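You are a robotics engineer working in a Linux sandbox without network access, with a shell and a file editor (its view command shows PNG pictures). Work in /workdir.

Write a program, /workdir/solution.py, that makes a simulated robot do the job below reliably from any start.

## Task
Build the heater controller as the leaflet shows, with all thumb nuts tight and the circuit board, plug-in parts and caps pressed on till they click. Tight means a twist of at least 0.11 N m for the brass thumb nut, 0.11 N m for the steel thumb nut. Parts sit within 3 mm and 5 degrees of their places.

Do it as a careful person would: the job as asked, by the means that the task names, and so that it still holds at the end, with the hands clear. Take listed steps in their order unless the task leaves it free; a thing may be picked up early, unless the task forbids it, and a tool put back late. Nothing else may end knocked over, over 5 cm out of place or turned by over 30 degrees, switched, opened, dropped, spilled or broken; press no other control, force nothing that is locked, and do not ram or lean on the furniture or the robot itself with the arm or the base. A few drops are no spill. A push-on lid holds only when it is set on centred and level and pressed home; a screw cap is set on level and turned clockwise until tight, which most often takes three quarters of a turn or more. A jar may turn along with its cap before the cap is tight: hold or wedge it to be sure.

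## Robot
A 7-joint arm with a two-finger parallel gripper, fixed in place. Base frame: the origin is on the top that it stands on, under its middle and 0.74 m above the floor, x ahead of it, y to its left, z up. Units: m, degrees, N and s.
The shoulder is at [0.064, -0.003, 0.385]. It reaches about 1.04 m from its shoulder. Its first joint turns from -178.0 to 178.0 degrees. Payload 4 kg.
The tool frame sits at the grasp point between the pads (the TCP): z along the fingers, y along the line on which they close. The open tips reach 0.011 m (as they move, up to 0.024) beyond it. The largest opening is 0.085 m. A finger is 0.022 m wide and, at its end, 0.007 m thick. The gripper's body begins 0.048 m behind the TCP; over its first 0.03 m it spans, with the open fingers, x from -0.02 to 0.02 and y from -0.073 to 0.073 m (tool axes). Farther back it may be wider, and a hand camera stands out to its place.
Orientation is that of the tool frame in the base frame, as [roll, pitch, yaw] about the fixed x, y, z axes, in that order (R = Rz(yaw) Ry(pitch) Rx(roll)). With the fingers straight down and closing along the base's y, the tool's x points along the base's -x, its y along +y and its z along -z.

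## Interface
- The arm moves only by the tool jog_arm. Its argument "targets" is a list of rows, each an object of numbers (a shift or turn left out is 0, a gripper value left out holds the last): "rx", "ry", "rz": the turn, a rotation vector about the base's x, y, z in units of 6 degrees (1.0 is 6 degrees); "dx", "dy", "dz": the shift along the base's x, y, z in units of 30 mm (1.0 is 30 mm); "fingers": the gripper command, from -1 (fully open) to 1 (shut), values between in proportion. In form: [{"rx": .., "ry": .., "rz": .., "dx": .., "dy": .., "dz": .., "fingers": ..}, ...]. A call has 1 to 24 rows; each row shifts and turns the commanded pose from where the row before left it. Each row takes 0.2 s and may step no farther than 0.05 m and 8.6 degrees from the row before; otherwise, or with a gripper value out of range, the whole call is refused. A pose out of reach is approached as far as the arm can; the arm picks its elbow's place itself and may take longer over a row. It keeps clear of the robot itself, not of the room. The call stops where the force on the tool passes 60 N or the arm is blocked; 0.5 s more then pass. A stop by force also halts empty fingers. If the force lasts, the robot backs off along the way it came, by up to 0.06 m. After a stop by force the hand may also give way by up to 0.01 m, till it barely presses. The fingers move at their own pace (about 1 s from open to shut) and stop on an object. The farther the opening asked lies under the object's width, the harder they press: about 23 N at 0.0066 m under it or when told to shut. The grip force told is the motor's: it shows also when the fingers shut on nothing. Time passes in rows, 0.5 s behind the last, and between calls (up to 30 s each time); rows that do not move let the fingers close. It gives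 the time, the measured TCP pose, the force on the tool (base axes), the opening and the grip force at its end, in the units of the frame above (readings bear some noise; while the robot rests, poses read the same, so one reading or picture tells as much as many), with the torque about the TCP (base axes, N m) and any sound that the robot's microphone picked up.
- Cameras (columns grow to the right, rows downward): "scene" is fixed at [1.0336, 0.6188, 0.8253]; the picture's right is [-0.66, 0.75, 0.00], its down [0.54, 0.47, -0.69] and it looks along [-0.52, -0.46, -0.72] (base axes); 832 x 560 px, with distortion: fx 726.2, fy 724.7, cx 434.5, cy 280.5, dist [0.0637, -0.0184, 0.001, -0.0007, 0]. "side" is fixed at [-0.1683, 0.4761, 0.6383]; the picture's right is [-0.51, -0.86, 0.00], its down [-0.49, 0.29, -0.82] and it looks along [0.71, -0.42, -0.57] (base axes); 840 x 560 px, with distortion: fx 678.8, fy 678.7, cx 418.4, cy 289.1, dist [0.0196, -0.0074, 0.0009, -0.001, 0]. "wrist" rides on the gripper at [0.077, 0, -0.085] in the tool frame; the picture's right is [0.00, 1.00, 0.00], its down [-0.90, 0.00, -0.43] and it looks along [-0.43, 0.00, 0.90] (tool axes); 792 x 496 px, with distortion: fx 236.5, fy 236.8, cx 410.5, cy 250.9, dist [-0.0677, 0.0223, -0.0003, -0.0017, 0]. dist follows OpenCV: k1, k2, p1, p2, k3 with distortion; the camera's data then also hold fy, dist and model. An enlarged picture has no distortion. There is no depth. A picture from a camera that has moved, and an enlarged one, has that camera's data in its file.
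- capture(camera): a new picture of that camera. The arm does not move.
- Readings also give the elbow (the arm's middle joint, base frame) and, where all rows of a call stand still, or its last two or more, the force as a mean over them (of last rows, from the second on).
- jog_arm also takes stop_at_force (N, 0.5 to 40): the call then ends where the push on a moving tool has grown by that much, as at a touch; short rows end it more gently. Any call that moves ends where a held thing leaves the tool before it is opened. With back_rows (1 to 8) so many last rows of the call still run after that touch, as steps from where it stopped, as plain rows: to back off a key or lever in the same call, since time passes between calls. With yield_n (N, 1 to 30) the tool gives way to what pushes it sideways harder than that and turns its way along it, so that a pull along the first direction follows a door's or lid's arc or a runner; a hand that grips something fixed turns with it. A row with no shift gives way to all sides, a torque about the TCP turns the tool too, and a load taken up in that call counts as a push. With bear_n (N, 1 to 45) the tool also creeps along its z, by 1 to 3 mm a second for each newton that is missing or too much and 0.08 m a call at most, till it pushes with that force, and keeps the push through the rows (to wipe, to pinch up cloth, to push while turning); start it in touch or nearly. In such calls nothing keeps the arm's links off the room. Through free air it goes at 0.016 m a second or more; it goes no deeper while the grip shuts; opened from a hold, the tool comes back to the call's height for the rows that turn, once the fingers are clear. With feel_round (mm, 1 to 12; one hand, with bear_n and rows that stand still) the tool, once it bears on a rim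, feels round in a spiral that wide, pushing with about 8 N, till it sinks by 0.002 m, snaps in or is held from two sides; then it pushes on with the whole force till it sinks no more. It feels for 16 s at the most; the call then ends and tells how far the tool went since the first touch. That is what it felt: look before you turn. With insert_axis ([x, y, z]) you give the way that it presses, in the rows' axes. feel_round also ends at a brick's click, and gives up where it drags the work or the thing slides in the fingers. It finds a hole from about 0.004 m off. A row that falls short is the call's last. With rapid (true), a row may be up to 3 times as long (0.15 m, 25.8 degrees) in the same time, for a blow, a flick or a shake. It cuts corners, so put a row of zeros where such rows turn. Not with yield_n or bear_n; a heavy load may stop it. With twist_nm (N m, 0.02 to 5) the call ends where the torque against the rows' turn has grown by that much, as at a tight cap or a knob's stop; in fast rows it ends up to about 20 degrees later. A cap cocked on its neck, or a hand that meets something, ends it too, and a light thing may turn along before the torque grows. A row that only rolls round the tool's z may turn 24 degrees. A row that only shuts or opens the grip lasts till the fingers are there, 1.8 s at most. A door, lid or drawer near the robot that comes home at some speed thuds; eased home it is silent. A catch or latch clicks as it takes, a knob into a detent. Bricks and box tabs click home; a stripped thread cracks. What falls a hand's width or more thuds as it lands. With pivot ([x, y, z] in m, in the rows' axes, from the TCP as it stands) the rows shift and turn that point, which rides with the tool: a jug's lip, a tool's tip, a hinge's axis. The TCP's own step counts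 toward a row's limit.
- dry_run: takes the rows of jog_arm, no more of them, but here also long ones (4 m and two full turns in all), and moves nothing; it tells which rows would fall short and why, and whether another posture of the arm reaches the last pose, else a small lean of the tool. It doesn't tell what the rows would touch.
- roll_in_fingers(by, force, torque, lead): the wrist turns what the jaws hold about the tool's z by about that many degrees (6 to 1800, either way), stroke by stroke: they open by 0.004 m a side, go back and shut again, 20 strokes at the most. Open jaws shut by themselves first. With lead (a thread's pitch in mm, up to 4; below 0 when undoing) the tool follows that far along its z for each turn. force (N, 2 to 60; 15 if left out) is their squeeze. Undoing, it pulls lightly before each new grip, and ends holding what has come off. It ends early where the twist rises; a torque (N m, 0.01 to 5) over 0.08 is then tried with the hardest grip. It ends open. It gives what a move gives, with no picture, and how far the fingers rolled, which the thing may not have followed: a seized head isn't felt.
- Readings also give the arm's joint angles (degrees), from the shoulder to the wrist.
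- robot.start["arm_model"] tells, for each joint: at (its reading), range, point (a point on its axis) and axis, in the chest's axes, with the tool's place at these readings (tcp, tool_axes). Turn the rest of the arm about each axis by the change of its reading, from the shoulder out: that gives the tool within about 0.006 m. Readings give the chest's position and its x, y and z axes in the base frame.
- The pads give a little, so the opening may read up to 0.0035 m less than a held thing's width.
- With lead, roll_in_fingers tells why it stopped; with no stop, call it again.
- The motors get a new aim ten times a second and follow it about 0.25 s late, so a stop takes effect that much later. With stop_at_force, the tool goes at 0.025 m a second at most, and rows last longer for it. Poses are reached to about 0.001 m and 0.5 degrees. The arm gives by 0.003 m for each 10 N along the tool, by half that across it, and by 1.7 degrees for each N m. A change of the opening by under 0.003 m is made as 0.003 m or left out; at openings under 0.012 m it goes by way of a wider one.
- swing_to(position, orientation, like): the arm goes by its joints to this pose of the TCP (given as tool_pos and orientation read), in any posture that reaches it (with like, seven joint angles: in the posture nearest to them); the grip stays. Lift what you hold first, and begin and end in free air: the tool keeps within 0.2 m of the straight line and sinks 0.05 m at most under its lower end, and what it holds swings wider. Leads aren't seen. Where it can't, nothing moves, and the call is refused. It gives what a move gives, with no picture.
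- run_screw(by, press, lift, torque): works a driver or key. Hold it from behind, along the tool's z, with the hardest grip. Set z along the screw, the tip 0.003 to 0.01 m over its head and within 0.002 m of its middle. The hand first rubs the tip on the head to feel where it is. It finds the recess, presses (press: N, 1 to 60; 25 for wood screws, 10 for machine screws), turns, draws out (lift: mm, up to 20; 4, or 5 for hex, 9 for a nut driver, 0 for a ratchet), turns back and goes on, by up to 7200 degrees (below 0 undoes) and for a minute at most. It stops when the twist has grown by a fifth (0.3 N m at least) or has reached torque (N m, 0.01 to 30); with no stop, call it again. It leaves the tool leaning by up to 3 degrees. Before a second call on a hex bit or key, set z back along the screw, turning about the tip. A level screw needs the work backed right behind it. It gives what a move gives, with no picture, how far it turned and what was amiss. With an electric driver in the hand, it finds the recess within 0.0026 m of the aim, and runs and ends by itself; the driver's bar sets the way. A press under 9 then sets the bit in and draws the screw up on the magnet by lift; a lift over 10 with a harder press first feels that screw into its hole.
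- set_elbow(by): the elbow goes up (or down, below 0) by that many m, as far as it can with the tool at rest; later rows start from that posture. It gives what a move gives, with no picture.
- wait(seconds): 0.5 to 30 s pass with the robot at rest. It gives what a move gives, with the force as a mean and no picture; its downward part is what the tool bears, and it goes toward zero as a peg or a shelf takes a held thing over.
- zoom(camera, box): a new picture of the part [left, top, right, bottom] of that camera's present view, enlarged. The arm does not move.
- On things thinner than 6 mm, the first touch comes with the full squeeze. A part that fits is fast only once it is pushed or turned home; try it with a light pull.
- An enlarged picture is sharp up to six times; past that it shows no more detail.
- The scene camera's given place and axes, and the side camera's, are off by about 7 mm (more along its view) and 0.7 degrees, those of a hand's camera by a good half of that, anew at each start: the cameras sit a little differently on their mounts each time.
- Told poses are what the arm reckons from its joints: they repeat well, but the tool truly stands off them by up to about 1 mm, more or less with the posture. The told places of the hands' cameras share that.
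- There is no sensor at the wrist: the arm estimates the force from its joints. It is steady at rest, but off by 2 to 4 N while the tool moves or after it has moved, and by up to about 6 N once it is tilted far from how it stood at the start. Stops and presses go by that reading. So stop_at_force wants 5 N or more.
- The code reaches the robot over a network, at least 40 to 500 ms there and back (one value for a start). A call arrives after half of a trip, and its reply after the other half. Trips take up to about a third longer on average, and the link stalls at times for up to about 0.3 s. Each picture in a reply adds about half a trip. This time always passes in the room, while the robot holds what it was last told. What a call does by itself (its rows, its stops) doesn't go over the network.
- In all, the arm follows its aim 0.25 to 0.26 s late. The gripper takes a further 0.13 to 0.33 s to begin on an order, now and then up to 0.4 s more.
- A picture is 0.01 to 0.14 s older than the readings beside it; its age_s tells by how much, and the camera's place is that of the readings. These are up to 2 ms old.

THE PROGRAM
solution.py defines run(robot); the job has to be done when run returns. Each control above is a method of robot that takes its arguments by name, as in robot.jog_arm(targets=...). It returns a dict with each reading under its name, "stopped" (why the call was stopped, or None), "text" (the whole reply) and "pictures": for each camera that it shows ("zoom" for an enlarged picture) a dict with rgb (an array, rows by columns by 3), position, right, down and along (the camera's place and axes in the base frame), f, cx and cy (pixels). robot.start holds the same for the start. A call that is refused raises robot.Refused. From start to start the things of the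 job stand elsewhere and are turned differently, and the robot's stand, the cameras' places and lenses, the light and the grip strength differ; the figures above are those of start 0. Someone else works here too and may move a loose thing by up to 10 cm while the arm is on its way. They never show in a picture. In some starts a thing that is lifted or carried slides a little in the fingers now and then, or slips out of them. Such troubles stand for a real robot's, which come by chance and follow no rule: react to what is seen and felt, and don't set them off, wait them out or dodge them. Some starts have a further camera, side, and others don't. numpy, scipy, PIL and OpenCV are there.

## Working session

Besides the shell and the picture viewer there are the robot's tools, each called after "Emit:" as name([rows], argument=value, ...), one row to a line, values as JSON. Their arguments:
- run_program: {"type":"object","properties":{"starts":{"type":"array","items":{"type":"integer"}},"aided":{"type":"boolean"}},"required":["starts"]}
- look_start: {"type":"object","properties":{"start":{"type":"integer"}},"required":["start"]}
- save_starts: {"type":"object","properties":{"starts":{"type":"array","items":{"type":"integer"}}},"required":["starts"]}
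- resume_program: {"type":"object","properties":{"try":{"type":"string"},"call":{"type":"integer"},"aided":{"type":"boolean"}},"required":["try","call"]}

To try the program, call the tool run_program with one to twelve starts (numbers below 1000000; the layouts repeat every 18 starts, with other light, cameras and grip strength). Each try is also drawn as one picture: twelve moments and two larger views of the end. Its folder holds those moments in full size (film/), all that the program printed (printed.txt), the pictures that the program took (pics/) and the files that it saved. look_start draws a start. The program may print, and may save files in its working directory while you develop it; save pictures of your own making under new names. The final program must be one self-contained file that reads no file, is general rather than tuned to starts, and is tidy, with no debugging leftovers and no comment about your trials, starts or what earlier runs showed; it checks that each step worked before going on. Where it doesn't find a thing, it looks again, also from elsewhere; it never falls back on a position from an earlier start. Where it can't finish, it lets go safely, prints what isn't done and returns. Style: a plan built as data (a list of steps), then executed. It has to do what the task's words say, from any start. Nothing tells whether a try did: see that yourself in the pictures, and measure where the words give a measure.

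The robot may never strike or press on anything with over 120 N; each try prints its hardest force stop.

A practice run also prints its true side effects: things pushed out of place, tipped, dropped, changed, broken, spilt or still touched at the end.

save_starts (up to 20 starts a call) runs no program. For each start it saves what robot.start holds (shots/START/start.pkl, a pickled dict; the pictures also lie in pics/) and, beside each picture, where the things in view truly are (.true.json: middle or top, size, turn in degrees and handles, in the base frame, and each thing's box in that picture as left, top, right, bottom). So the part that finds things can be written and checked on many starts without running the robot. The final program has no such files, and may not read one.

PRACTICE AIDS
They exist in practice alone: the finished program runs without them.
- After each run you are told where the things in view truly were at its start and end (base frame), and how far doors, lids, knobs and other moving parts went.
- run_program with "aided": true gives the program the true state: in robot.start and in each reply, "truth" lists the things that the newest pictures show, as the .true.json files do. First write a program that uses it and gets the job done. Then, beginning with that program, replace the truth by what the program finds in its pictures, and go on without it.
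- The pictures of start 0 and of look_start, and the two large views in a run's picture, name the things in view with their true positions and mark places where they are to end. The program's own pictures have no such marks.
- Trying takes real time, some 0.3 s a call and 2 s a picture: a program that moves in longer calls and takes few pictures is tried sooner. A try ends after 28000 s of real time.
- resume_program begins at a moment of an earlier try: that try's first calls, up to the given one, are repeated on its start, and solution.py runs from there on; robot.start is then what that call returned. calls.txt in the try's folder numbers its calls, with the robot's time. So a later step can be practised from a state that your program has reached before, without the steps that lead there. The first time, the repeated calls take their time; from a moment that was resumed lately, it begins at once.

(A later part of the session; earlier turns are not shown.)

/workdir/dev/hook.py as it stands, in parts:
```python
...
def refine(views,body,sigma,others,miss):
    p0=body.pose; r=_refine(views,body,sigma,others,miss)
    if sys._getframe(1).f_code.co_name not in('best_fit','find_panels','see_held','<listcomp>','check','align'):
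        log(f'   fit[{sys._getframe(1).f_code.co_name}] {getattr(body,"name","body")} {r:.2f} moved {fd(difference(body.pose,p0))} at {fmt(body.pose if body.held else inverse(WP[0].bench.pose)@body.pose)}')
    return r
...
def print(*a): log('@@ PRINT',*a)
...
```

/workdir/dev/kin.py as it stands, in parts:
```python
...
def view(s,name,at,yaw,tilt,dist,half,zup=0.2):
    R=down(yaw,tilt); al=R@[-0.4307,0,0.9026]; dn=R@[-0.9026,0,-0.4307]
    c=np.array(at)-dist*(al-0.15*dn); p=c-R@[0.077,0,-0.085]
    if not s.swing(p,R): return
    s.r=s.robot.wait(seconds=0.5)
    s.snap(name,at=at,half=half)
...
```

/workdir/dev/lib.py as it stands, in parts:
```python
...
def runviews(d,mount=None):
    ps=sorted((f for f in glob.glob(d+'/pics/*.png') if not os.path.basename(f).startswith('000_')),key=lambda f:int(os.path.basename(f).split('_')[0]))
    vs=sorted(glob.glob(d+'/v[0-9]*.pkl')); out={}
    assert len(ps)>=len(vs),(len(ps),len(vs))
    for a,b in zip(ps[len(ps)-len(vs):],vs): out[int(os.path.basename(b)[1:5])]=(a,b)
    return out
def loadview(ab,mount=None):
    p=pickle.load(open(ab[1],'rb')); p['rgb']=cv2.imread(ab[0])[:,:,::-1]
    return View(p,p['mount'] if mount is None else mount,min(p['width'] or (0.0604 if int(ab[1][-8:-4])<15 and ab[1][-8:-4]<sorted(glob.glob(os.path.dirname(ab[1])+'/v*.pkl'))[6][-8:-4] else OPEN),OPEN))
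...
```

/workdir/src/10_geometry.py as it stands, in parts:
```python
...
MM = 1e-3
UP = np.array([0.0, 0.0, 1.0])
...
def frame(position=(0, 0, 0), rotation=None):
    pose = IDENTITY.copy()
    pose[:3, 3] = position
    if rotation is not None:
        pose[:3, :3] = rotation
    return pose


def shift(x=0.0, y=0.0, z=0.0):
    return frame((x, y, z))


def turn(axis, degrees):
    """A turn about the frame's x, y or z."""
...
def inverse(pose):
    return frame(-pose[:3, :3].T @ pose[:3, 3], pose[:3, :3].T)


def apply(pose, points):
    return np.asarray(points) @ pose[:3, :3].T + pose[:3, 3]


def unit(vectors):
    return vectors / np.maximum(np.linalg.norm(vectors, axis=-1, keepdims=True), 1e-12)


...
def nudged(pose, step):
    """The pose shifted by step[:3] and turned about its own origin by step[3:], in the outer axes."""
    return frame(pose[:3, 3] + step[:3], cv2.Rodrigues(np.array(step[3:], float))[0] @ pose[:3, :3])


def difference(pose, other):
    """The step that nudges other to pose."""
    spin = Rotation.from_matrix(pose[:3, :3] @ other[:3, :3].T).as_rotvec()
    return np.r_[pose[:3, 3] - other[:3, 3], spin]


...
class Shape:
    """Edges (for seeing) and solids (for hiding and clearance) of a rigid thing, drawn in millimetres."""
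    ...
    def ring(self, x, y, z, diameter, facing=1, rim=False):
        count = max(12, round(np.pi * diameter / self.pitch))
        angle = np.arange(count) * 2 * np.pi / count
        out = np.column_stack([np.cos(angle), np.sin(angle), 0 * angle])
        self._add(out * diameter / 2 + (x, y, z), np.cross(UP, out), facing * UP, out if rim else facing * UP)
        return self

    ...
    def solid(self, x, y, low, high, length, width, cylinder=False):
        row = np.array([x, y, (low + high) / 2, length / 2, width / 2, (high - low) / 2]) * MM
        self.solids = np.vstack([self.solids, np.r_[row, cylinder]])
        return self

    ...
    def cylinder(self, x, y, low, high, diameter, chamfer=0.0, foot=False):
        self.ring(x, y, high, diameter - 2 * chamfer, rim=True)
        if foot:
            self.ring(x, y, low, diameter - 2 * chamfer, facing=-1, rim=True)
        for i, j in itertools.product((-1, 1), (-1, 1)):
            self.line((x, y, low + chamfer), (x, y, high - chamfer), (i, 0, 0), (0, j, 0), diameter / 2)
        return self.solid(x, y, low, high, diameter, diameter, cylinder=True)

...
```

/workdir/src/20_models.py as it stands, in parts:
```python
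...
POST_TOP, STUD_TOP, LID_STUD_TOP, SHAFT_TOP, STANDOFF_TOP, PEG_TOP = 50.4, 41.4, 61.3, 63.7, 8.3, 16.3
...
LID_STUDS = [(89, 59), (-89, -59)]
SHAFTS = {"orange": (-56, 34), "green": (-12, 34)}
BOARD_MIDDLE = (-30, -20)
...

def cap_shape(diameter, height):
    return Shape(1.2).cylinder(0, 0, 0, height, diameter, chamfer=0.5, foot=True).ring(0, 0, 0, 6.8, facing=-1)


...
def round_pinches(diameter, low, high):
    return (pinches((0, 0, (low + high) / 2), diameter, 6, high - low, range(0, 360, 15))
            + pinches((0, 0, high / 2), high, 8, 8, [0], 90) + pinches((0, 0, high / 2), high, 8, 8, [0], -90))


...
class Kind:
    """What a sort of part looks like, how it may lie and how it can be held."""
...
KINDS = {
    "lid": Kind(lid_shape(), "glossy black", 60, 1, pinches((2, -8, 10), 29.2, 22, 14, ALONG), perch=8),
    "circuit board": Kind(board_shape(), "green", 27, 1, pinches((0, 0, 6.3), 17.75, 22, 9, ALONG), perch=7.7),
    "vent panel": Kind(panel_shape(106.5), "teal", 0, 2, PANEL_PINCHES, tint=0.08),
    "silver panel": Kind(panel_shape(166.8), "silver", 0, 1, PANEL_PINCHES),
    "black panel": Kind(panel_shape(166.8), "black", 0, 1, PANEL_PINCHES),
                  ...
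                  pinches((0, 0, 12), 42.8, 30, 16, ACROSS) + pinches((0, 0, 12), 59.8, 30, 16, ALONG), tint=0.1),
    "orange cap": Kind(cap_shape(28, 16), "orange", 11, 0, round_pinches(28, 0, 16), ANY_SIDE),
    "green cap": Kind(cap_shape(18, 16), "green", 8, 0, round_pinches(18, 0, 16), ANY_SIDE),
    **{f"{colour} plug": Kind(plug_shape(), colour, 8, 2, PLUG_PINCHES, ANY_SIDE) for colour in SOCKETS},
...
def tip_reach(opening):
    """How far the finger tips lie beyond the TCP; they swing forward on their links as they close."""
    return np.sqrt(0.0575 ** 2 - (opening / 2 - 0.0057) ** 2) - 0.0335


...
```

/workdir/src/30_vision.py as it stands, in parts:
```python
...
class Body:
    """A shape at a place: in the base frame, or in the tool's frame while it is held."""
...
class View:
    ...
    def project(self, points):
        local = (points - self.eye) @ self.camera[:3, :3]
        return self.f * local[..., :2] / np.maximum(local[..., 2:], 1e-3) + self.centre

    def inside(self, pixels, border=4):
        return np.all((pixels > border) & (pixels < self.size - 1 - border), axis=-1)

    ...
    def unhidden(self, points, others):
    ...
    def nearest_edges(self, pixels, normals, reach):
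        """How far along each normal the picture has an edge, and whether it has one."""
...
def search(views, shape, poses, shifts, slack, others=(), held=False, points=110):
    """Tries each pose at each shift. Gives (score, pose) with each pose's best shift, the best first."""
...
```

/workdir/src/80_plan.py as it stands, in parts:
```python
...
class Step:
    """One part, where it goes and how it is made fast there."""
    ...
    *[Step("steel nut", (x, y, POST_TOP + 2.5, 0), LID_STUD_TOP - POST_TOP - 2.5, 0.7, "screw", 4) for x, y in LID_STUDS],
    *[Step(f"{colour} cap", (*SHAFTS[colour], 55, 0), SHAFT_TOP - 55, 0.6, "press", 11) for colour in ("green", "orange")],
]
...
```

```bash
cd /workdir; cat dev/lib.py dev/meas.py dev/ov.py dev/show.py dev/sum.sh dev/lg.sh dev/t_held.py dev/resume.py; ls dev runs; df -h . | tail -1
```

```text
import glob, pickle, sys, json, time
for f in sorted(glob.glob('/workdir/src/*.py')): exec(compile(open(f).read(),f,'exec'))
def _truth(s):
    out=[]
    for c in ('scene','side','wrist'):
        try: T=json.load(open(f'/workdir/shots/{s}/pics/000_{c}.true.json'))['things']
        except FileNotFoundError: continue
        for t in T:
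            if not any(t['name']==o['name'] and t['centre']==o['centre'] for o in out): out.append(t)
    return out
def matpose(s):
    lid=[t for t in _truth(s) if 'lid' in t['name']][0]; a=round(wrapped(lid['yaw']-180)/45)*45
    return shift(*lid['centre'][:2])@turn('z',a)@shift(-0.76,0.045)
def true_chassis(s): return matpose(s)@shift(0.522,-0.010,0.0177)
def start(s): return pickle.load(open(f'/workdir/shots/{s}/start.pkl','rb'))
def overlay(view,bodies,others=(),k=1):
    im=cv2.resize(view.rgb[:,:,::-1],None,fx=k,fy=k)
    for b in bodies:
        p,uv,n=view.edges(b,others)
        if not len(p): continue
        d,g=view.nearest_edges(uv,n,3)
        for (a,c),e,gg in zip(uv,d,g): cv2.circle(im,(int(round(k*(a+.5)-.5)),int(round(k*(c+.5)-.5))),1,(0,255,0) if gg and abs(e)<1.2 else (0,0,255),-1)
    return im
import os
def runviews(d,mount=None):
    ps=sorted((f for f in glob.glob(d+'/pics/*.png') if not os.path.basename(f).startswith('000_')),key=lambda f:int(os.path.basename(f).split('_')[0]))
    vs=sorted(glob.glob(d+'/v[0-9]*.pkl')); out={}
    assert len(ps)>=len(vs),(len(ps),len(vs))
    for a,b in zip(ps[len(ps)-len(vs):],vs): out[int(os.path.basename(b)[1:5])]=(a,b)
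    return out
def loadview(ab,mount=None):
    p=pickle.load(open(ab[1],'rb')); p['rgb']=cv2.imread(ab[0])[:,:,::-1]
    return View(p,p['mount'] if mount is None else mount,min(p['width'] or (0.0604 if int(ab[1][-8:-4])<15 and ab[1][-8:-4]<sorted(glob.glob(os.path.dirname(ab[1])+'/v*.pkl'))[6][-8:-4] else OPEN),OPEN))
SURV={0:'runs/006_start0',**{s:f'runs/007_start{s}' for s in (1,2,3,4,7,8,9,10,11,13,14,15)}}
def survey(s):
    ch,m=pickle.load(open(SURV[s]+'/cal.pkl','rb')); return ch,m,[loadview(x,m) for x in list(runviews(SURV[s]).values())[6:14]]
import pickle, glob, sys
exec(open('/workdir/src/10_geometry.py').read())
from scipy.optimize import least_squares
s_,c_=np.sin(np.radians(25.5)),np.cos(np.radians(25.5))
MOUNT=frame((0.0768,0,-0.0847),np.array([[0,1,0],[-c_,0,-s_],[-s_,0,c_]]).T)
def tip(w): return 0.011+np.sqrt(.0575**2-(.037-(.0854-w)/2)**2)-.044
def grip_shape(w):
    s=Shape(3); t=tip(w)/MM; h=w/2/MM
    for k in (-1,1):
        s.solid(0,k*(h+4),t-38,t,22,8).solid(0,k*(h+12),t-50,t-6,15,16).solid(0,k*(h/2+25),-75,t-38,40,h+50)
    return s.solid(0,0,-150,-62,75,85)
class V:
    def __init__(s,f):
        c=pickle.load(open(f,'rb')); s.name=f; s.c=c
        R=Rotation.from_matrix(np.column_stack([c['right'],c['down'],c['along']])).as_matrix()
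        s.tool=frame(c['position'],R)@inverse(MOUNT); s.f=c['f']; s.cx=c['cx']; s.cy=c['cy']; s.rgb=c['rgb']; s.w=c['width']
        if 'dist' in c:
            K=np.array([[c['f'],0,c['cx']],[0,c['fy'],c['cy']],[0,0,1]]); K2=K.copy(); K2[1,1]=c['f']
            s.rgb=cv2.undistort(s.rgb,K,np.array(c['dist']),None,K2)
        s.img=cv2.GaussianBlur(s.rgb.astype(np.float32),(0,0),0.8)
    def proj(s,cam,P):
        q=apply(inverse(cam),P); return s.f*q[:,:2]/q[:,2:]+(s.cx,s.cy)
def search(v,uv,n,S):
    off=np.arange(-S,S+1,dtype=float); t=np.column_stack([-n[:,1],n[:,0]]); pr=0
    for k in (-1.5,0,1.5):
        g=(uv[:,None]+off[None,:,None]*n[:,None]+k*t[:,None]).astype(np.float32)
        pr=pr+cv2.remap(v.img,g[...,0],g[...,1],cv2.INTER_LINEAR,borderMode=cv2.BORDER_REPLICATE)/3
    m=np.linalg.norm(pr[:,2:]-pr[:,:-2],axis=2)/2; o=off[2:-2]
    a,b,c=m[:,:-2],m[:,1:-1],m[:,2:]
    pk=(b>a)&(b>=c)&(b>3.0); sub=0.5*(a-c)/np.where(pk,a-2*b+c,-1)
    sc=np.where(pk,np.sqrt(b)*np.exp(-0.5*(o/(S/2.0))**2),0); i=sc.argmax(1); r=np.arange(len(uv))
    return o[i]+sub[r,i], sc[r,i]>0
def measure(build,par,free,views,X0=np.zeros(6),freeX=False,scales=(12,8,6,5,4,4),vs=(0.0005,0.001),out=None,hand=None):
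    """build(par)->list of (shape,pose); hand(par,w)-> shape in tool frame"""
    par=dict(par); X=np.array(X0,float); dv=np.zeros((len(views),6))
    def cam(i,X,dv): return nudged(views[i].tool,dv[i])@nudged(MOUNT,X)
    def pts(items,p,i,X,dv,eyes=None):
        c=cam(i,X,dv); it=list(items)
        if hand: it=it+[(hand(p,views[i].w),nudged(views[i].tool,dv[i]))]
        o=[(sh.outline(apply(inverse(T),c[:3,3])),T) for sh,T in it]
        return c,np.vstack([apply(T,a[0]) for a,T in o]),np.vstack([a[1]@T[:3,:3].T for a,T in o]),np.concatenate([a[2] for a,T in o]),it
    global round
    import builtins
    for S in scales:
        counts=[]
        def rec(x): counts.append(builtins.round(x)); return counts[-1]
        round=rec; items=build(par); frozen=list(counts); round=builtins.round
        def rebuild(p):
            global round
            it=iter(frozen); round=lambda x: next(it); r=build(p); round=builtins.round; return r
        C=[]
        for i,v in enumerate(views):
            c,P,D,ok,it=pts(items,par,i,X,dv); nown=sum(len(s.edges) for s,T in items)
            for sh,T in it: ok&=~sh.hides(apply(inverse(T),P),apply(inverse(T),c[:3,3]),-0.0003)
            ok[:nown]&=~grip_shape(v.w).hides(apply(inverse(v.tool),P[:nown]),apply(inverse(v.tool),c[:3,3]),0.002)
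            uv=v.proj(c,P); t=v.proj(c,P+1e-3*D)-uv; ok&=np.linalg.norm(t,axis=1)>0.25*v.f*1e-3/np.linalg.norm(P-c[:3,3],axis=1); t=unit(t); n=np.column_stack([-t[:,1],t[:,0]])
            H,W=v.img.shape[:2]; ok&=(uv[:,0]>3)&(uv[:,0]<W-3)&(uv[:,1]>3)&(uv[:,1]<H-3)&(apply(inverse(c),P)[:,2]>0.02)
            idx=np.flatnonzero(ok)
            if len(idx)==0: C.append((idx,np.zeros((0,2)),np.zeros((0,2)),uv[idx],np.zeros(0,bool))); continue
            d,g=search(v,uv[idx],n[idx],S+2)
            C.append((idx[g],n[idx][g],(uv[idx]+d[:,None]*n[idx])[g],uv[idx],g))
        nf=len(free); nx=6*freeX
        def unpack(x):
            p=dict(par); p.update({k:par[k]+x[j] for j,k in enumerate(free)})
            return p,(X+x[nf:nf+6]*1e-3 if freeX else X),dv+x[nf+nx:].reshape(-1,6)*1e-3
        def rv(items,p,i,X_,dv_):
            c,P,_,_,_=pts(items,p,i,X_,dv_); idx,n,tg=C[i][:3]
            return np.sum((views[i].proj(c,P[idx])-tg)*n,1)
        x=np.zeros(nf+nx+6*len(views)); r0=[rv(items,par,i,X,dv) for i in range(len(views))]; off=np.cumsum([0]+[len(r) for r in r0]); r=np.concatenate(r0)
        J=np.zeros((len(r),len(x)))
        for j in range(len(x)):
            e=x.copy(); e[j]=0.02; p,X_,dv_=unpack(e); it=rebuild(p) if j<nf else items
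            for i in (range(len(views)) if j<nf+nx else [(j-nf-nx)//6]): J[off[i]:off[i+1],j]=(rv(it,p,i,X_,dv_)-r0[i])/0.02
        pw=np.r_[np.full(nf,0.3),np.full(nx,0.1),np.tile([1e-3/vs[0]]*3+[1e-3/vs[1]]*3,len(views))*3]; pr=np.r_[np.zeros(nf+nx),dv.ravel()*1e3]
        for k in range(10):
            w=1/(1+((r+J@x)/(S/6))**2)
            x=-np.linalg.solve(J.T@(w[:,None]*J)+np.diag(pw**2),J.T@(w*r)+pw**2*pr)
        par,X,dv=unpack(x)
    rr=r+J@x
    print('n',len(r),'med',np.median(np.abs(rr)).round(2),'X',np.round(X*1e3,2).tolist(),'dv rms',np.round(dv.std(0)*1e3,2).tolist())
    print({k:float(np.round(par[k],2)) for k in free})
    if out:
        for i,v in enumerate(views):
            im=cv2.resize(v.rgb[:,:,::-1],None,fx=2,fy=2); idx,n,tg,uv,g=C[i]; e=np.full(len(uv),9.); e[g]=np.abs(rr[off[i]:off[i+1]])
            for (a,b),k in zip(uv,e): cv2.circle(im,(int(round(2*a+.5)),int(round(2*b+.5))),2,(0,255,0) if k<0.8 else (0,0,255),-1)
            cv2.imwrite(f'{out}{i}.png',im)
    return par,X,dv
def at(p,k,z=None): return shift(p[k+'x']*MM,p[k+'y']*MM,p[k+'z']*MM)@turn('z',p.get(k+'a',0))@turn('y',p.get(k+'b',0))@turn('x',p.get(k+'c',0))
import sys; sys.path.insert(0,'/workdir/dev')
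from lib import *
# ov.py RUN ncols scale calls... : pictures with the last logged pose of the part drawn in
import re,warnings; warnings.simplefilter('ignore')
d='runs/'+sys.argv[1]; R=runviews(d); nc=int(sys.argv[2]); sc=float(sys.argv[3]); out=[]
st=pickle.load(open(sorted(glob.glob(d+'/s[0-9]*.pkl'))[0],'rb')); bench=st.get('bench',st['chassis'])
L=open(d+'/log.txt').read().split('\n')
for k in map(int,sys.argv[4:]):
    k=min(R,key=lambda j:abs(j-k)); v=loadview(R[k]); i=next(i for i,l in enumerate(L) if l.startswith(f'#{k} '))
    l=next(l for l in L[i:] if re.match(r'== (inspect|see_held|check) ',l) and '[' in l); m=re.match(r'== (\w+) (.*?) \d+s .*?\[(.*?)\]',l)
    at=[float(x) for x in m.group(3).replace('|',' ').split()]; p=frame(np.array(at[:3])*MM,Rotation.from_euler('xyz',at[3:],degrees=True).as_matrix())
    held=m.group(1)=='see_held'; im=overlay(v,[Body(KINDS[m.group(2)].shape,p if held else bench@p,held)],k=1)
    im=cv2.resize(im,None,fx=sc,fy=sc,interpolation=cv2.INTER_AREA); cv2.putText(im,f'{k} {m.group(1)}',(3,14),0,0.5,(0,0,255),1); out.append(im)
while len(out)%nc: out.append(out[0]*0)
cv2.imwrite('/tmp/o.png',np.vstack([np.hstack(out[i:i+nc]) for i in range(0,len(out),nc)]))
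import sys; sys.path.insert(0,'/workdir/dev')
from lib import *
# show.py RUN ncols scale calls...
R=runviews('runs/'+sys.argv[1]); nc=int(sys.argv[2]); sc=float(sys.argv[3]); L=[]
for k in map(int,sys.argv[4:]):
    k=min(R,key=lambda j:abs(j-k)); im=cv2.resize(cv2.imread(R[k][0]),(int(792*sc),int(496*sc)),interpolation=cv2.INTER_AREA); cv2.putText(im,str(k),(3,14),0,0.5,(0,0,255),1); L.append(im)
while len(L)%nc: L.append(L[0]*0)
cv2.imwrite('/tmp/o.png',np.vstack([np.hstack(L[i:i+nc]) for i in range(0,len(L),nc)]))
#!/bin/bash
# sum.sh RUNNO : troubles and failures of each start of a run
for d in runs/$1_*; do echo "-- $d: $(grep -c '@@ DONE' $d/log.txt) done, $(grep -o '^#[0-9]* t=[0-9/]*' $d/log.txt | tail -1)"; awk '/^#[0-9]/{n=$1} /@@ (TROUBLE|FAILED|CRASH)/{print "  " n, substr($0,4,150)} /^(Traceback|[A-Za-z]*Error)/{print "  " substr($0,1,200)}' $d/log.txt; done
#!/bin/bash
# lg.sh RUN FROM TO : compact log between two call numbers
awk -v a=$2 -v b=$3 '/^#[0-9]/{n=substr($1,2)+0} n>=a&&n<=b' $1/log.txt | grep -v -E "zoom|best_access|^     [a-z]" | sed -E "s/ t=[0-9]+\/[0-9]+//; s/jog_arm //; s/'n': //; s/'d': //; s/\[0, 0, 0\], //; s/stop_at_force/saf/; s/'//g; s/ g=[0-9.-]+//; s/ +$//" | cut -c1-${4:-170}
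import sys; sys.path.insert(0,'/workdir/dev')
from lib import *
import re,warnings; warnings.simplefilter('ignore')
def parse(t):
    v=[float(x) for x in t.replace('|',' ').split()]; return v
def fd(e): return f"[{' '.join('%.2f'%x for x in e[:3]*1e3)} | {' '.join('%.1f'%x for x in np.degrees(e[3:]))}]"
for run in sys.argv[1:]:
    d='runs/'+run; R=runviews(d); L=open(d+'/log.txt').read().split('\n'); n=0
    for i,l in enumerate(L):
        m=re.match(r'#(\d+) ',l)
        if m: n=int(m.group(1))
        m=re.match(r'   fit\[see_held\] (\w+ ?\w*) ([\d.]+) moved \[(.*)\] at \[(.*)\]',l)
        if m and m.group(1)!='body' and any(x.startswith('== take') for x in L[i+1:i+7]) and n in R:
            name=m.group(1); mv=np.array(parse(m.group(3))); at=parse(m.group(4))
            after=frame(np.array(at[:3])*MM,Rotation.from_euler('xyz',at[3:],degrees=True).as_matrix())
            before=nudged(after,-np.r_[mv[:3]*MM,np.radians(mv[3:])])
            view=loadview(R[n]); shape=KINDS[name].shape; t=time.time()
            firm=np.r_[np.array([1.0, 0.2, 0.15]) * MM, np.radians([0.5, 2.0, 0.5])]
            b=Body(shape,before,True); s0=refine([view],b,firm,[],0.002)
            pivot = shift(z=tip_reach(0.02) - 0.006)
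            turned = [pivot @ turn("y", angle) @ inverse(pivot) @ before for angle in range(-40, 41, 2)]
            shifts = lattice(np.arange(-12, 13), [0], np.arange(-14, 15)) * MM
            starts = [b.pose,before] + [pose for _, pose in search([view], shape, turned, shifts, MM, held=True)[:4]]
            bs=[Body(shape,p,True) for p in starts]; sc=[refine([view],x,firm*(2,1,20,2,2,2),[],0.0015) for x in bs]; k=int(np.argmax(sc))
            print(n,name[:11].ljust(11),f'{s0:.2f}',fd(difference(b.pose,before)[[0,1,2,4]][[0,1,2,3]]),f'| loose0 {sc[0]:.2f}',fd(difference(bs[0].pose,before)[[0,1,2,4]]),f'| best{k} {sc[k]:.2f}',fd(difference(bs[k].pose,before)[[0,1,2,4]]) if k else '')
import sys,pickle,base64,os,re
d,c,script=sys.argv[1],int(sys.argv[2]),sys.argv[3]
st=pickle.load(open(f'{d}/s{c:04d}.pkl','rb')); n=int(re.search(r'start(\d+)',d).group(1))
s0=st.get('start') or pickle.load(open(f'/workdir/shots/{n%18}/start.pkl','rb'))
w=dict(s0['pictures']['wrist']); w['rgb']=None
st['start']={k:v for k,v in s0.items() if k not in('pictures','text','truth')}; st['start']['pictures']={'wrist':w}; st['call']=c
open('/tmp/state.py','w').write(f"import base64\nSTATE=pickle.loads(base64.b64decode({base64.b64encode(pickle.dumps(st))!r}))\n")
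os.system(f'./build.sh /tmp/state.py {script}')
dev:
base.py
base_par.pkl
base_par2.pkl
grid.py
hook.py
kin.py
lg.sh
lib.py
m0.png
m12.png
m6.png
m_base.py
m_base2.py
m_parts.py
m_small.py
meas.py
mont.py
ob0.png
ob1.png
ob10.png
ob2.png
ob3.png
ob4.png
ob5.png
ob6.png
ob7.png
ob8.png
ob9.png
ocgr0.png
ocgr1.png
ocgr2.png
ocgr3.png
ocgr4.png
ocgr5.png
ocn0.png
ocn1.png
ocn2.png
ocn3.png
ocn4.png
ocn5.png
oco0.png
oco1.png
oco2.png
oco3.png
oco4.png
of0.png
of1.png
of18_0.png
of2.png
of3.png
of40_0.png
of60_0.png
of85_0.png
og0.png
og1.png
og2.png
og3.png
og4.png
og5.png
oh0.png
oh1.png
oh2.png
ol0.png
ol1.png
ol2.png
ol3.png
op0.png
op1.png
op2.png
op3.png
oq0.png
oq1.png
oq2.png
oq3.png
oq4.png
or0.png
or1.png
or2.png
os0.png
os1.png
os2.png
ov.py
resume.py
show.py
sum.sh
surv0.pkl
surv1.pkl
surv10.pkl
surv11.pkl
surv13.pkl
surv2.pkl
surv3.pkl
surv4.pkl
surv8.pkl
surv9.pkl
t.png
t1.py
t2.png
t_chassis.py
t_dbg.py
t_find.py
t_held.py
t_plan.py
t_vent.py
tri.py
tri2.py
truth.py
x_a.py
x_b.py
x_caps.py
x_none.py
x_survey.py

runs:
002_start0
003_start0
004_start0
005_start0
006_start0
007_start1
007_start10
007_start11
007_start13
007_start14
007_start15
007_start2
007_start3
007_start4
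007_start7
007_start8
007_start9
008_start0
008_start4
009_start0
010_start0
011_start0
011_start11
011_start4
012_start0
012_start1
/dev/vda        252G  2.9G   79G   4% /
```

```bash
cd /workdir; export OMP_NUM_THREADS=1; for r in 012_start0 012_start1; do echo $r; grep -E "^#[0-9]+ zoom|== (inspect|see_held|check|take)|@@" runs/$r/log.txt | awk '/^#/{n=$1; next}{print n, $0}' | cut -c1-130; done
```

```text
012_start0
#36 == inspect green cap 10s True [156.26 188.13 -7.70 | -3.98 -3.48 -84.57] lean 5
#39 == take green cap 4s 
#44 == see_held green cap 1s 0.74 [0.47 0.24 29.96 | -178.97 -0.70 119.93]
#48 == see_held green cap 1s 0.74 [-4.50 0.11 30.18 | 162.05 10.10 118.35]
#51 == see_held green cap 1s 0.69 [-4.37 0.05 30.16 | 162.33 9.91 118.45]
#55 == see_held green cap 1s 0.84 [-4.53 0.00 37.69 | 171.94 4.65 119.66]
#65 == check green cap 3s False 0.20 [-13.56 35.87 57.95 | -0.06 -0.13 -119.94]
#65 @@ PRINT Trouble: the green cap does not sit right.
#65 @@ TROUBLE green cap the green cap does not sit right
#71 == inspect green cap 6s False [-57.16 32.84 19.50 | 178.79 1.02 -70.08] lean 178
#115 @@ PRINT Trouble: the green cap was not found.
#115 @@ TROUBLE green cap the green cap was not found
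#115 @@ FAILED green cap None 69s
#122 == inspect orange cap 4s True [-303.46 191.84 -8.08 | -0.02 3.29 17.06] lean 3
#128 == take orange cap 5s 
#133 == see_held orange cap 1s 0.80 [0.24 -0.06 29.27 | 179.91 0.98 0.00]
#137 == see_held orange cap 1s 0.82 [0.31 -0.10 29.24 | 179.89 1.14 0.00]
#140 == see_held orange cap 1s 0.76 [0.39 0.01 29.23 | -179.93 1.31 0.00]
#149 == check orange cap 3s True 0.68 [-56.20 33.91 52.94 | -0.34 3.02 30.82]
#149 @@ DONE orange cap [-58.83 33.80 53.22 | -0.34 3.02 31.63] 27s
#149 @@ PRINT Not done: green cap, heat sink, relay, brass nut, brass nut, circuit board, red plug, blue plug, yellow plug, purple
012_start1
#34 == inspect green cap 9s True [-190.71 -73.05 -7.44 | -2.29 4.77 3.06] lean 5
#39 == take green cap 5s 
#44 == see_held green cap 1s 0.67 [0.53 -0.02 29.44 | 178.85 0.01 -90.01]
#47 == see_held green cap 1s 0.63 [0.84 -0.06 29.44 | 177.74 0.01 -90.01]
#50 == see_held green cap 1s 0.71 [-0.82 -0.07 30.20 | -175.01 0.06 -90.00]
#53 == see_held green cap 1s 0.64 [-0.79 -0.12 30.22 | -175.22 0.26 -89.97]
#62 == check green cap 3s True 0.66 [-12.03 33.99 52.78 | 1.49 0.66 90.44]
#62 @@ DONE green cap [-12.16 34.18 53.11 | 1.49 0.65 90.35] 37s
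#67 == inspect orange cap 5s True [-81.30 199.76 -9.93 | 18.89 -32.01 -129.99] lean 37
#70 == take orange cap 5s 
#75 == see_held orange cap 1s 0.68 [-0.74 -0.15 34.47 | -177.08 5.27 30.15]
#78 == see_held orange cap 1s 0.67 [-0.77 -0.30 34.50 | -176.79 5.42 30.14]
#81 == see_held orange cap 1s 0.68 [-0.78 -0.41 34.52 | -176.53 5.26 30.13]
#84 == see_held orange cap 1s 0.66 [-0.79 -0.43 34.54 | -176.46 4.89 30.07]
#88 == see_held orange cap 1s 0.74 [-2.82 -0.44 34.38 | -179.52 -0.68 29.95]
#98 == check orange cap 3s True 0.70 [-56.03 33.96 53.58 | -1.60 1.45 -29.62]
#98 @@ DONE orange cap [-56.05 33.92 53.98 | -1.58 1.46 -29.75] 35s
#98 @@ PRINT Not done: heat sink, relay, brass nut, brass nut, circuit board, red plug, blue plug, yellow plug, purple plug, silve
```

```bash
cd /workdir; export OMP_NUM_THREADS=1; python3 dev/show.py 012_start0 3 0.62 36 39 44 48 55 65 122 128 133 149 147 71
```

```text
(no output)
```

View /tmp/o.png

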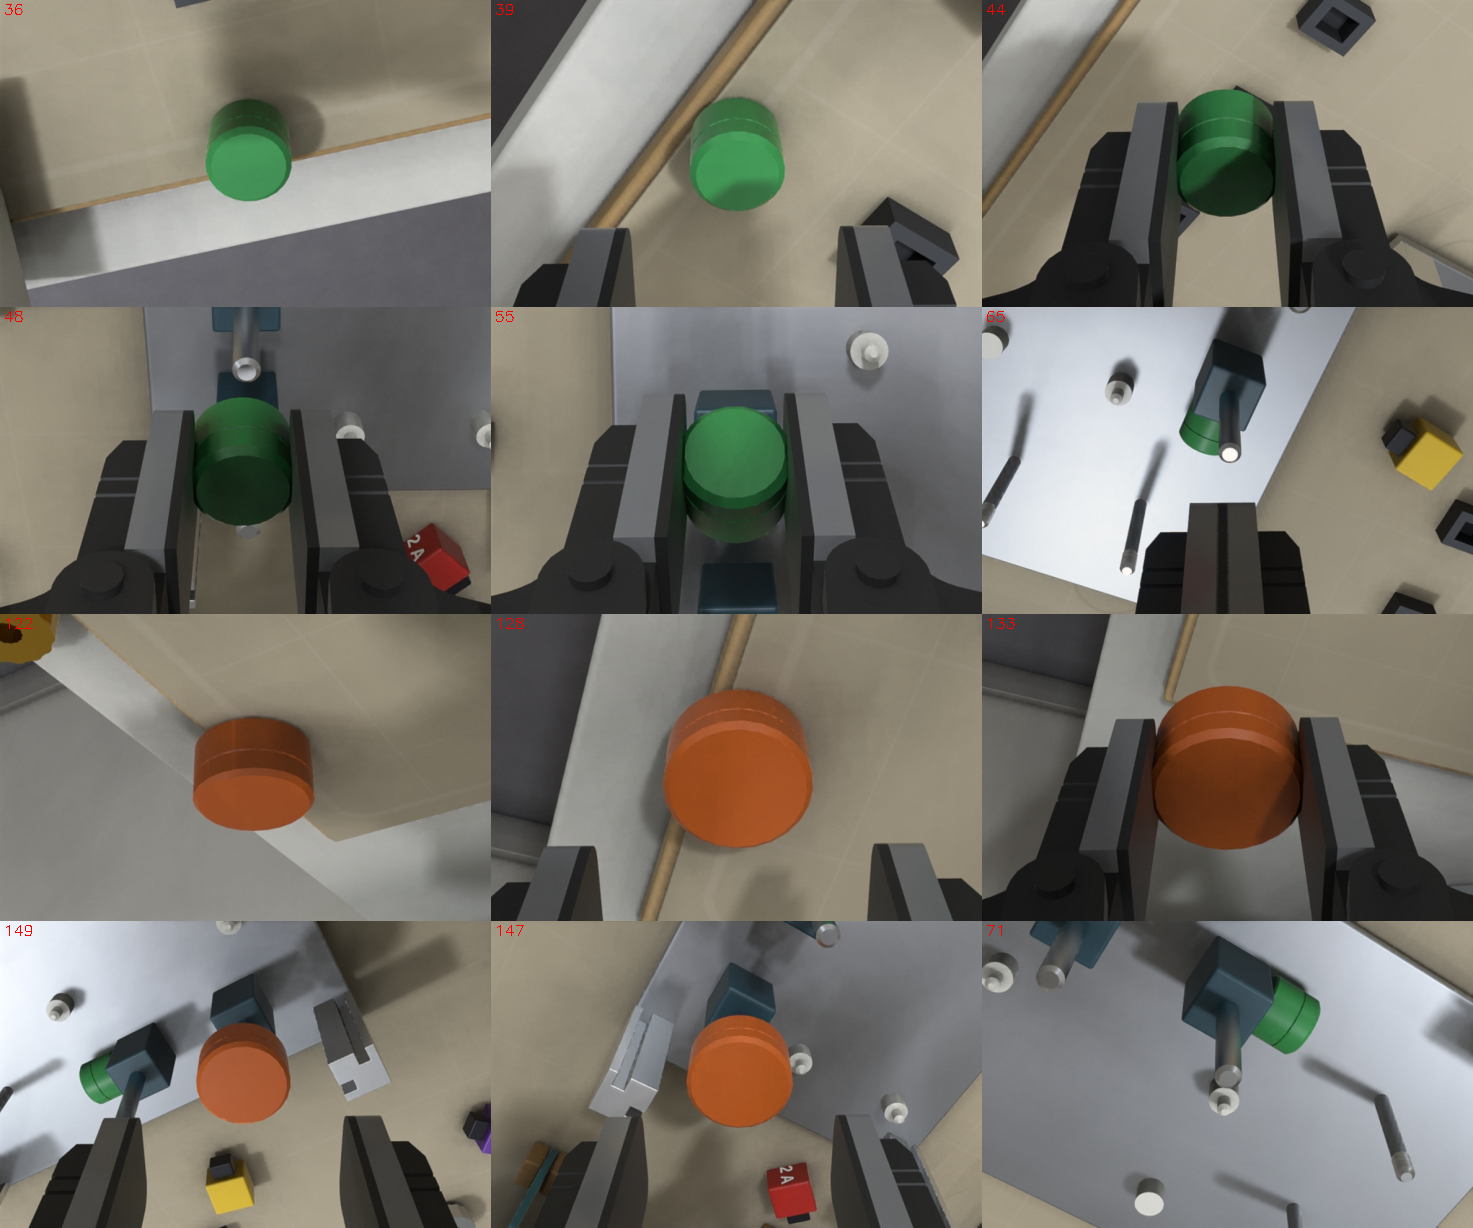

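```bash
cd /workdir; export OMP_NUM_THREADS=1; cat > dev/m_caps.py <<'EOF'
import sys; sys.path.insert(0,'/workdir/dev')
from lib import *
import warnings; warnings.simplefilter('ignore')
def ringpts(D,z,n=60):
    a=np.arange(n)*2*np.pi/n; o=np.column_stack([np.cos(a),np.sin(a),0*a]); return o*D/2+(0,0,z),np.cross(UP,o),o
def model(p,eye):
    D,H,ci,ch,zs,cb=p
    P=[];T=[];ok=[]
    e=eye/MM
    # inner top ring
    a,t,o=ringpts(D-2*ci,H); P.append(a);T.append(t);ok.append(np.ones(len(a),bool))
    a,t,o=ringpts(D,H-ch); s=unit(e-a); nch=unit(o*ch+UP*ci); P.append(a);T.append(t);ok.append((np.sum(s*o,1)>0.1)|(np.sum(s*nch,1)>0.05))
    a,t,o=ringpts(D,zs); s=unit(e-a); P.append(a);T.append(t);ok.append(np.sum(s*o,1)>0.15)
    a,t,o=ringpts(D,cb); s=unit(e-a); P.append(a);T.append(t);ok.append(np.sum(s*o,1)>0.1)
    r=unit(e*(1,1,0)); d=np.hypot(*e[:2]); c=D/2/d
    for k in(-1,1):
        o=c*r+k*np.sqrt(1-c*c)*np.cross(UP,r); z=np.linspace(1.5,H-2.5,10); P.append(o*D/2+z[:,None]*UP);T.append(np.tile(UP,(10,1)));ok.append(np.ones(10,bool))
    return np.vstack(P)*MM,np.vstack(T),np.concatenate(ok)
def go(sets,p0,tag):
    x=np.r_[p0,np.zeros(5*len(sets))]
    def pose(x,i,base): return nudged(base,np.r_[x[6+5*i:9+5*i]*MM,np.radians(x[9+5*i:11+5*i]),0])
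    for reach in (10,8,6,5,4,3,3):
        C=[]
        for i,(views,base,flat) in enumerate(sets):
            for v in views:
                Tm=pose(x,i,base); P,T,ok=model(x[:6],apply(inverse(Tm),v.eye)); P=apply(Tm,P); uv=v.project(P); n=unit(v.project(P+MM*T@Tm[:3,:3].T)-uv)[:,::-1]*(-1,1)
                ok&=v.inside(uv); ok[ok]=v.unhidden(P[ok],[(v.hand,1.0*MM)])
                idx=np.flatnonzero(ok); d,g=v.nearest_edges(uv[idx],n[idx],reach); C.append((i,v,idx[g],n[idx][g],(uv[idx]+d[:,None]*n[idx])[g],uv[idx],g))
        def res(x):
            r=[]
            for i,v,idx,n,tg,_,_ in C:
                Tm=pose(x,i,sets[i][1]); P,_,_=model(x[:6],apply(inverse(Tm),v.eye)); r.append(np.sum((v.project(apply(Tm,P[idx]))-tg)*n,1))
            return np.concatenate(r+[(x[:6]-p0)*0.3]+[x[9+5*i:11+5*i]*(3 if s[2] else 0.01) for i,s in enumerate(sets)])
        x=least_squares(res,x,loss='cauchy',f_scale=reach/5).x
    print(tag,'D,H,ci,ch,zs,cb',x[:6].round(2),'med',np.median(np.abs(res(x))).round(2)); print(x[6:].reshape(-1,5).round(2))
    ims=[]
    for i,v,idx,n,tg,uv,g in C:
        Tm=pose(x,i,sets[i][1]); c=v.project(apply(Tm,[0,0,0.008])).astype(int); im=cv2.resize(v.rgb[:,:,::-1],None,fx=1,fy=1).copy()
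        for a,b in uv: cv2.circle(im,(int(round(a)),int(round(b))),1,(0,0,255),-1)
        im=np.pad(im,((150,150),(150,150),(0,0)))[c[1]:c[1]+300,c[0]:c[0]+300]; ims.append(im)
    return ims
def S(run,calls,at,flat=True):
    d='runs/'+run; R=runviews(d); st=pickle.load(open(sorted(glob.glob(d+'/s[0-9]*.pkl'))[0],'rb'))
    ks=sorted(set(min(R,key=lambda j:abs(j-k)) for k in calls)); print(run,ks)
    return [loadview(R[k]) for k in ks],st['bench']@frame(np.array(at[:3])*MM,Rotation.from_euler('xyz',at[3:],degrees=True).as_matrix()),flat
a=go([S('012_start0',[34,36,39],[156.26,188.13,-6.3,0,0,0]),S('012_start1',[32,34,39],[-190.71,-73.05,-6.3,0,0,0])],np.array([17.9,14.8,1.2,1.2,8,0.01]),'green')
b=go([S('012_start0',[120,122,128],[-303.46,191.84,-6.3,0,0,0]),S('012_start1',[65,67,70],[-81.3,199.76,-9.0,18.89,-32.01,-129.99],False)],np.array([27.9,14.8,1.2,1.2,8,0.01]),'orange')
L=a+b
while len(L)%4: L.append(L[0]*0)
cv2.imwrite('/tmp/o.png',np.vstack([np.hstack(L[i:i+4]) for i in range(0,len(L),4)]))
EOF
python3 dev/m_caps.py
```

```text
012_start0 [34, 36, 39]
012_start1 [32, 34, 39]
green D,H,ci,ch,zs,cb [17.99 14.75  1.18  1.31  8.01  0.07] med 0.49
[[ 0.71  0.62  0.28  0.13  0.07]
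 [ 0.73  0.35  0.67 -0.02 -0.05]]
012_start0 [120, 122, 128]
012_start1 [65, 67, 70]
orange D,H,ci,ch,zs,cb [27.94 14.74  0.73  2.03  8.38 -0.04] med 0.83
[[ 0.57  0.17  0.18  0.73 -1.4 ]
 [ 0.69  1.25 -0.58  3.29 -2.31]]
```

View /tmp/o.png

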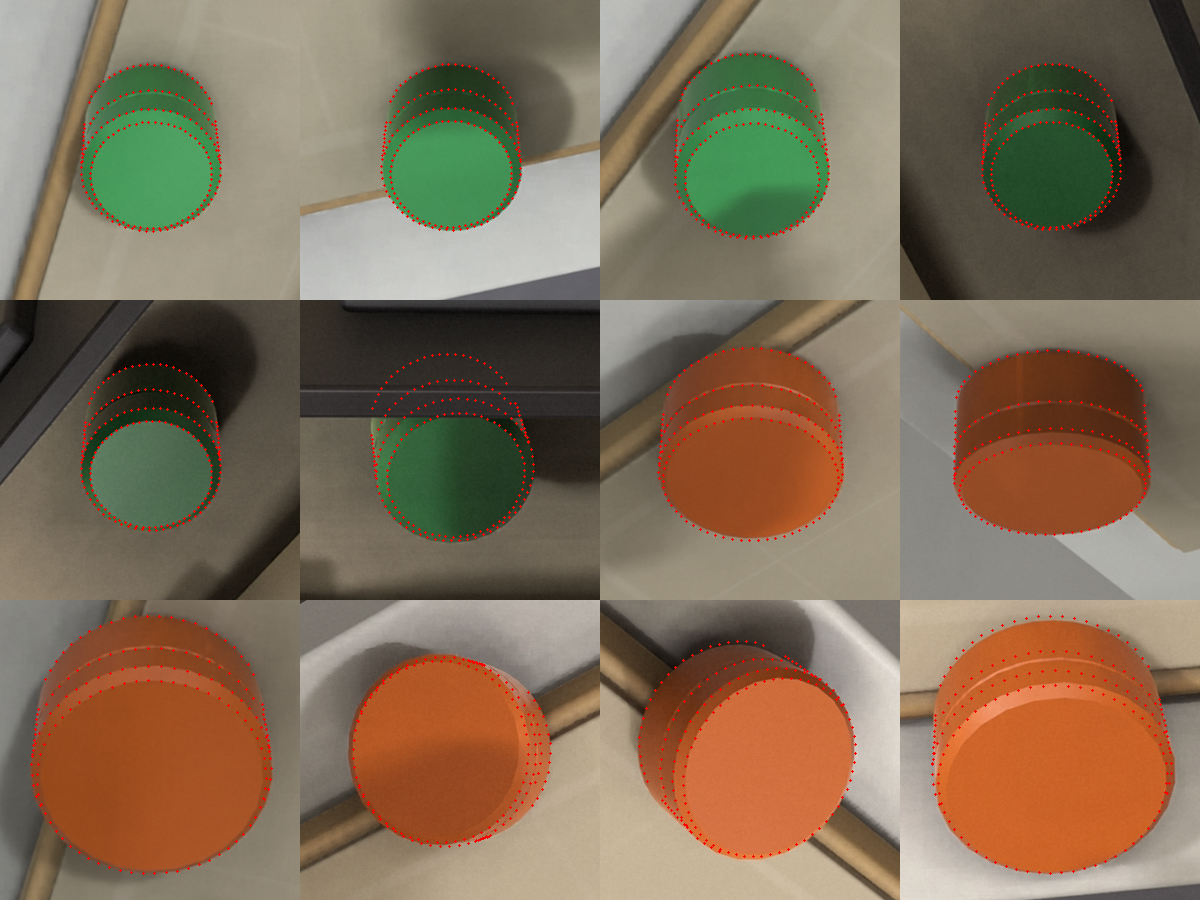

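```bash
cd /workdir; export OMP_NUM_THREADS=1; python3 - <<'EOF'
import re
p='src/20_models.py'; s=open(p).read()
s=s.replace('''def cap_shape(diameter, height):
    return Shape(1.2).cylinder(0, 0, 0, height, diameter, chamfer=0.5, foot=True).ring(0, 0, 0, 6.8, facing=-1)
''','''def cap_shape(diameter):
    shape = Shape(1.2).cylinder(0, 0, 0, 13.6, diameter, foot=True).ring(0, 0, 0, 6.8, facing=-1)
    shape.ring(0, 0, 8, diameter, facing=0, rim=True).ring(0, 0, 14.9, diameter - 2.4)
    return shape.solid(0, 0, 13.6, 14.9, diameter - 2.4, diameter - 2.4, cylinder=True)
''')
s=s.replace('Kind(cap_shape(28, 16), "orange", 11, 0, round_pinches(28, 0, 16)','Kind(cap_shape(28), "orange", 11, 0, round_pinches(28, 0, 14.9)')
s=s.replace('Kind(cap_shape(18, 16), "green", 8, 0, round_pinches(18, 0, 16)','Kind(cap_shape(18), "green", 8, 0, round_pinches(18, 0, 14.9)')
open(p,'w').write(s)
p='src/80_plan.py'; s=open(p).read()
s=s.replace('''    *[Step(f"{colour} cap", (*SHAFTS[colour], 55, 0), SHAFT_TOP - 55, 0.6, "press", 11) for colour in ("green", "orange")],''','''    *[Step(f"{colour} cap", (x, y, 54.4, 0), SHAFT_TOP - 54.4, 0.6, "press", 11) for colour, (x, y) in SHAFTS.items()],''')
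open(p,'w').write(s)
p='src/20_models.py'; s=open(p).read()
s=s.replace('SHAFTS = {"orange": (-56, 34), "green": (-12, 34)}','SHAFTS = {"green": (-12, 34), "orange": (-56, 34)}')
open(p,'w').write(s)
EOF
cat > dev/t_cap.py <<'EOF'
import sys; sys.path.insert(0,'/workdir/dev')
from lib import *
import warnings; warnings.simplefilter('ignore')
def fd(e): return f"[{' '.join('%.2f'%x for x in e[:3]*1e3)} | {' '.join('%.1f'%x for x in np.degrees(e[3:]))}]"
for run,name,calls,at in (('012_start0','green cap',[44,48,51,55],[0,0,28.3,180,0,120]),('012_start0','orange cap',[133,137,140],[0,0,27.6,180,0,0]),('012_start1','green cap',[44,47,50,53],[0,0,28.3,180,0,-90]),('012_start1','orange cap',[75,78,81,84,88],[-.7,0,33,-177,5.3,30])):
    R=runviews('runs/'+run); shape=KINDS[name].shape
    first=frame(np.array(at[:3])*MM,Rotation.from_euler('xyz',at[3:],degrees=True).as_matrix()); before=first
    for k in calls:
        k=max(j for j in R if j<=k); view=loadview(R[k]); firm=np.r_[np.array([1.0, 0.2, 0.15]) * MM, np.radians([0.5, 2.0, 0.5])]
        b=Body(shape,before,True); s0=refine([view],b,firm,[],0.002)
        pivot = shift(z=tip_reach(0.02) - 0.007)
        swung = [pivot @ turn("y", angle) @ inverse(pivot) @ before for angle in np.r_[-40:-10:2, -10:10, 10:41:2]]
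        slides = np.arange(-10, 16, 0.25)[:, None] * MM * unit(-view.tool[2, :3] * (1, 0, 1))
        bs = [Body(shape, pose, held=True) for _, pose in search([view], shape, swung, slides, 0.4 * MM, held=True)[:4]]
        sc = [refine([view], body, firm / 2, [], 0.001) for body in bs]; j=int(np.argmax(sc))
        print(run,k,f'{s0:.2f}',fd(difference(b.pose,first)),f'| {sc[j]:.2f}',fd(difference(bs[j].pose,first))); before=b.pose
EOF
python3 dev/t_cap.py; dev/lg.sh runs/012_start1 50 62 150; dev/lg.sh runs/012_start0 140 149 150
```

```text
012_start0 44 0.89 [0.34 -0.00 0.16 | 0.4 4.5 -0.0] | 0.78 [0.97 0.09 -0.48 | 0.1 5.1 -0.0]
012_start0 48 0.86 [0.29 -0.06 0.32 | 0.6 4.7 -0.0] | 0.85 [0.53 -0.01 0.17 | 0.4 5.2 -0.0]
012_start0 51 0.83 [0.18 -0.11 0.39 | 0.9 4.4 -0.0] | 0.84 [0.26 -0.07 0.33 | 0.7 4.6 -0.0]
012_start0 55 0.42 [1.54 -0.08 0.46 | 0.8 7.8 -0.1] | 0.50 [-0.84 -0.07 -1.82 | 0.9 -4.9 0.0]
012_start0 133 0.94 [-0.06 0.05 0.13 | -0.2 3.2 0.0] | 0.95 [0.68 0.01 -0.68 | -0.1 3.8 0.0]
012_start0 137 0.94 [-0.08 0.06 0.21 | -0.2 3.3 0.0] | 0.95 [0.10 0.06 -0.05 | -0.2 3.4 0.0]
012_start0 140 0.95 [-0.08 0.04 0.23 | -0.2 3.3 0.0] | 0.95 [-0.07 0.05 0.22 | -0.2 3.3 0.0]
012_start1 44 0.73 [-0.56 0.15 -0.02 | 0.9 -2.5 0.0] | 0.71 [-0.70 0.18 -0.02 | 0.3 -3.1 0.0]
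012_start1 47 0.72 [-0.42 -0.08 0.02 | 1.5 -2.1 0.0] | 0.75 [-0.67 0.15 0.24 | 1.0 -2.6 0.0]
012_start1 50 0.82 [-0.46 -0.28 0.08 | 2.4 -2.2 0.1] | 0.76 [-0.34 -0.09 0.04 | 1.7 -1.8 0.0]
012_start1 53 0.89 [-0.46 -0.45 0.06 | 3.2 -2.5 0.1] | 0.89 [-0.43 -0.33 0.09 | 2.7 -2.2 0.1]
012_start1 75 0.72 [-0.16 -0.04 -0.11 | 1.7 1.7 -0.2] | 0.64 [1.02 0.03 -1.78 | 0.4 2.1 -0.1]
012_start1 78 0.78 [-0.06 -0.29 -0.27 | 2.6 1.7 -0.3] | 0.74 [-0.18 -0.08 -0.14 | 1.9 1.6 -0.2]
012_start1 81 0.86 [0.04 -0.45 -0.48 | 3.3 1.6 -0.4] | 0.85 [-0.12 -0.35 -0.34 | 2.9 1.4 -0.3]
012_start1 84 0.90 [0.21 -0.53 -0.68 | 3.6 1.7 -0.4] | 0.89 [0.31 -0.49 -0.76 | 3.4 1.8 -0.4]
012_start1 88 0.88 [-1.55 -0.56 -1.09 | 2.9 -9.2 -0.2] | 0.75 [-2.34 -0.72 -0.29 | 3.3 -9.9 -0.1]
== see_held green cap 1s 0.71 [-0.82 -0.07 30.20 | -175.01 0.06 -90.00]
#52 {2, [-3.28, -0.38, 0.94]} -> [-14.9 34.1 96.8] F=[-0.2, -0.7, -1.5] w=17.9
== see_held green cap 1s 0.64 [-0.79 -0.12 30.22 | -175.22 0.26 -89.97]
== align green cap 5s seat [-12.47 34.07 55.26 | 0.01 0.01 90.03] tool_z_at_seat 85.4
#55 {saf: 7, 4, [0.0, 0.0, -14.22]} -> [-14.5 33.4 89.7] F=[-0.9, -0.5, 1.5] w=17.9 stopped in row 4: TOUCH
#56 {saf: 22, 9, [0.0, 0.0, -17.24]} -> [-15.4 33.7 82.2] F=[-7.2, -1.2, 18.9] w=17.9  {heard: snap}
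#57 {3, [0.0, 0.0, 8.74]} -> [-15.3 33.8 82.2] F=[-1.3, -0.5, 3.4] w=17.9
#58 {1, w: 30.0} -> [-15.2 34.0 81.2] F=[0.1, -0.4, 0.5] w=30.5
#59 {4, [-3.69, 0.01, 44.85]} -> [-18.3 33.7 126.2] F=[-0.4, 0.8, -1.4] w=30.5
#61 swing_to {err: 3.1} -> [-17.8 25.8 148.4] F=[-0.8, -0.2, -1.1] w=30.5
   fit[follow_chassis] body 0.90 moved [0.23 -0.01 0.24 | 0.01 0.00 -0.15] at [-0.19 0.18 0.32 | 0.01 0.00 -0.09]
== check green cap 3s True 0.66 [-12.03 33.99 52.78 | 1.49 0.66 90.44]
@@ DONE green cap [-12.16 34.18 53.11 | 1.49 0.65 90.35] 37s
#### STATE 62 begin orange cap
== see_held orange cap 1s 0.76 [0.39 0.01 29.23 | -179.93 1.31 0.00]
== align orange cap 3s seat [-58.55 33.78 55.33 | -0.02 0.02 30.68] tool_z_at_seat 84.6
#142 {saf: 7, 4, [0.0, 0.0, -14.06]} -> [-57.8 33.8 83.3] F=[1.9, 2.1, 5.4] w=27.1
#143 {saf: 22, 6, [0.0, 0.0, -11.76]} -> [-57.3 34.3 77.4] F=[-0.8, 2.3, 17.8] w=27.1  {heard: snap}
#144 {2, [0.0, 0.0, 6.58]} -> [-57.2 34.3 77.4] F=[2.8, 2.7, 3.0] w=27.1
#145 {1, w: 40.0} -> [-58.3 33.5 76.3] F=[1.5, 2.2, 1.0] w=40.3
#146 {4, [0.78, 0.38, 44.99]} -> [-57.5 34.0 121.7] F=[1.6, -0.4, -2.0] w=40.3
#148 swing_to {err: 3.2} -> [-64.6 20.8 146.8] F=[2.3, 1.4, -1.9] w=40.3
   fit[follow_chassis] body 0.89 moved [-0.20 0.27 0.09 | 0.01 0.01 0.12] at [-2.16 0.68 0.27 | -0.00 0.01 0.81]
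== check orange cap 3s True 0.68 [-56.20 33.91 52.94 | -0.34 3.02 30.82]
@@ DONE orange cap [-58.83 33.80 53.22 | -0.34 3.02 31.63] 27s
```

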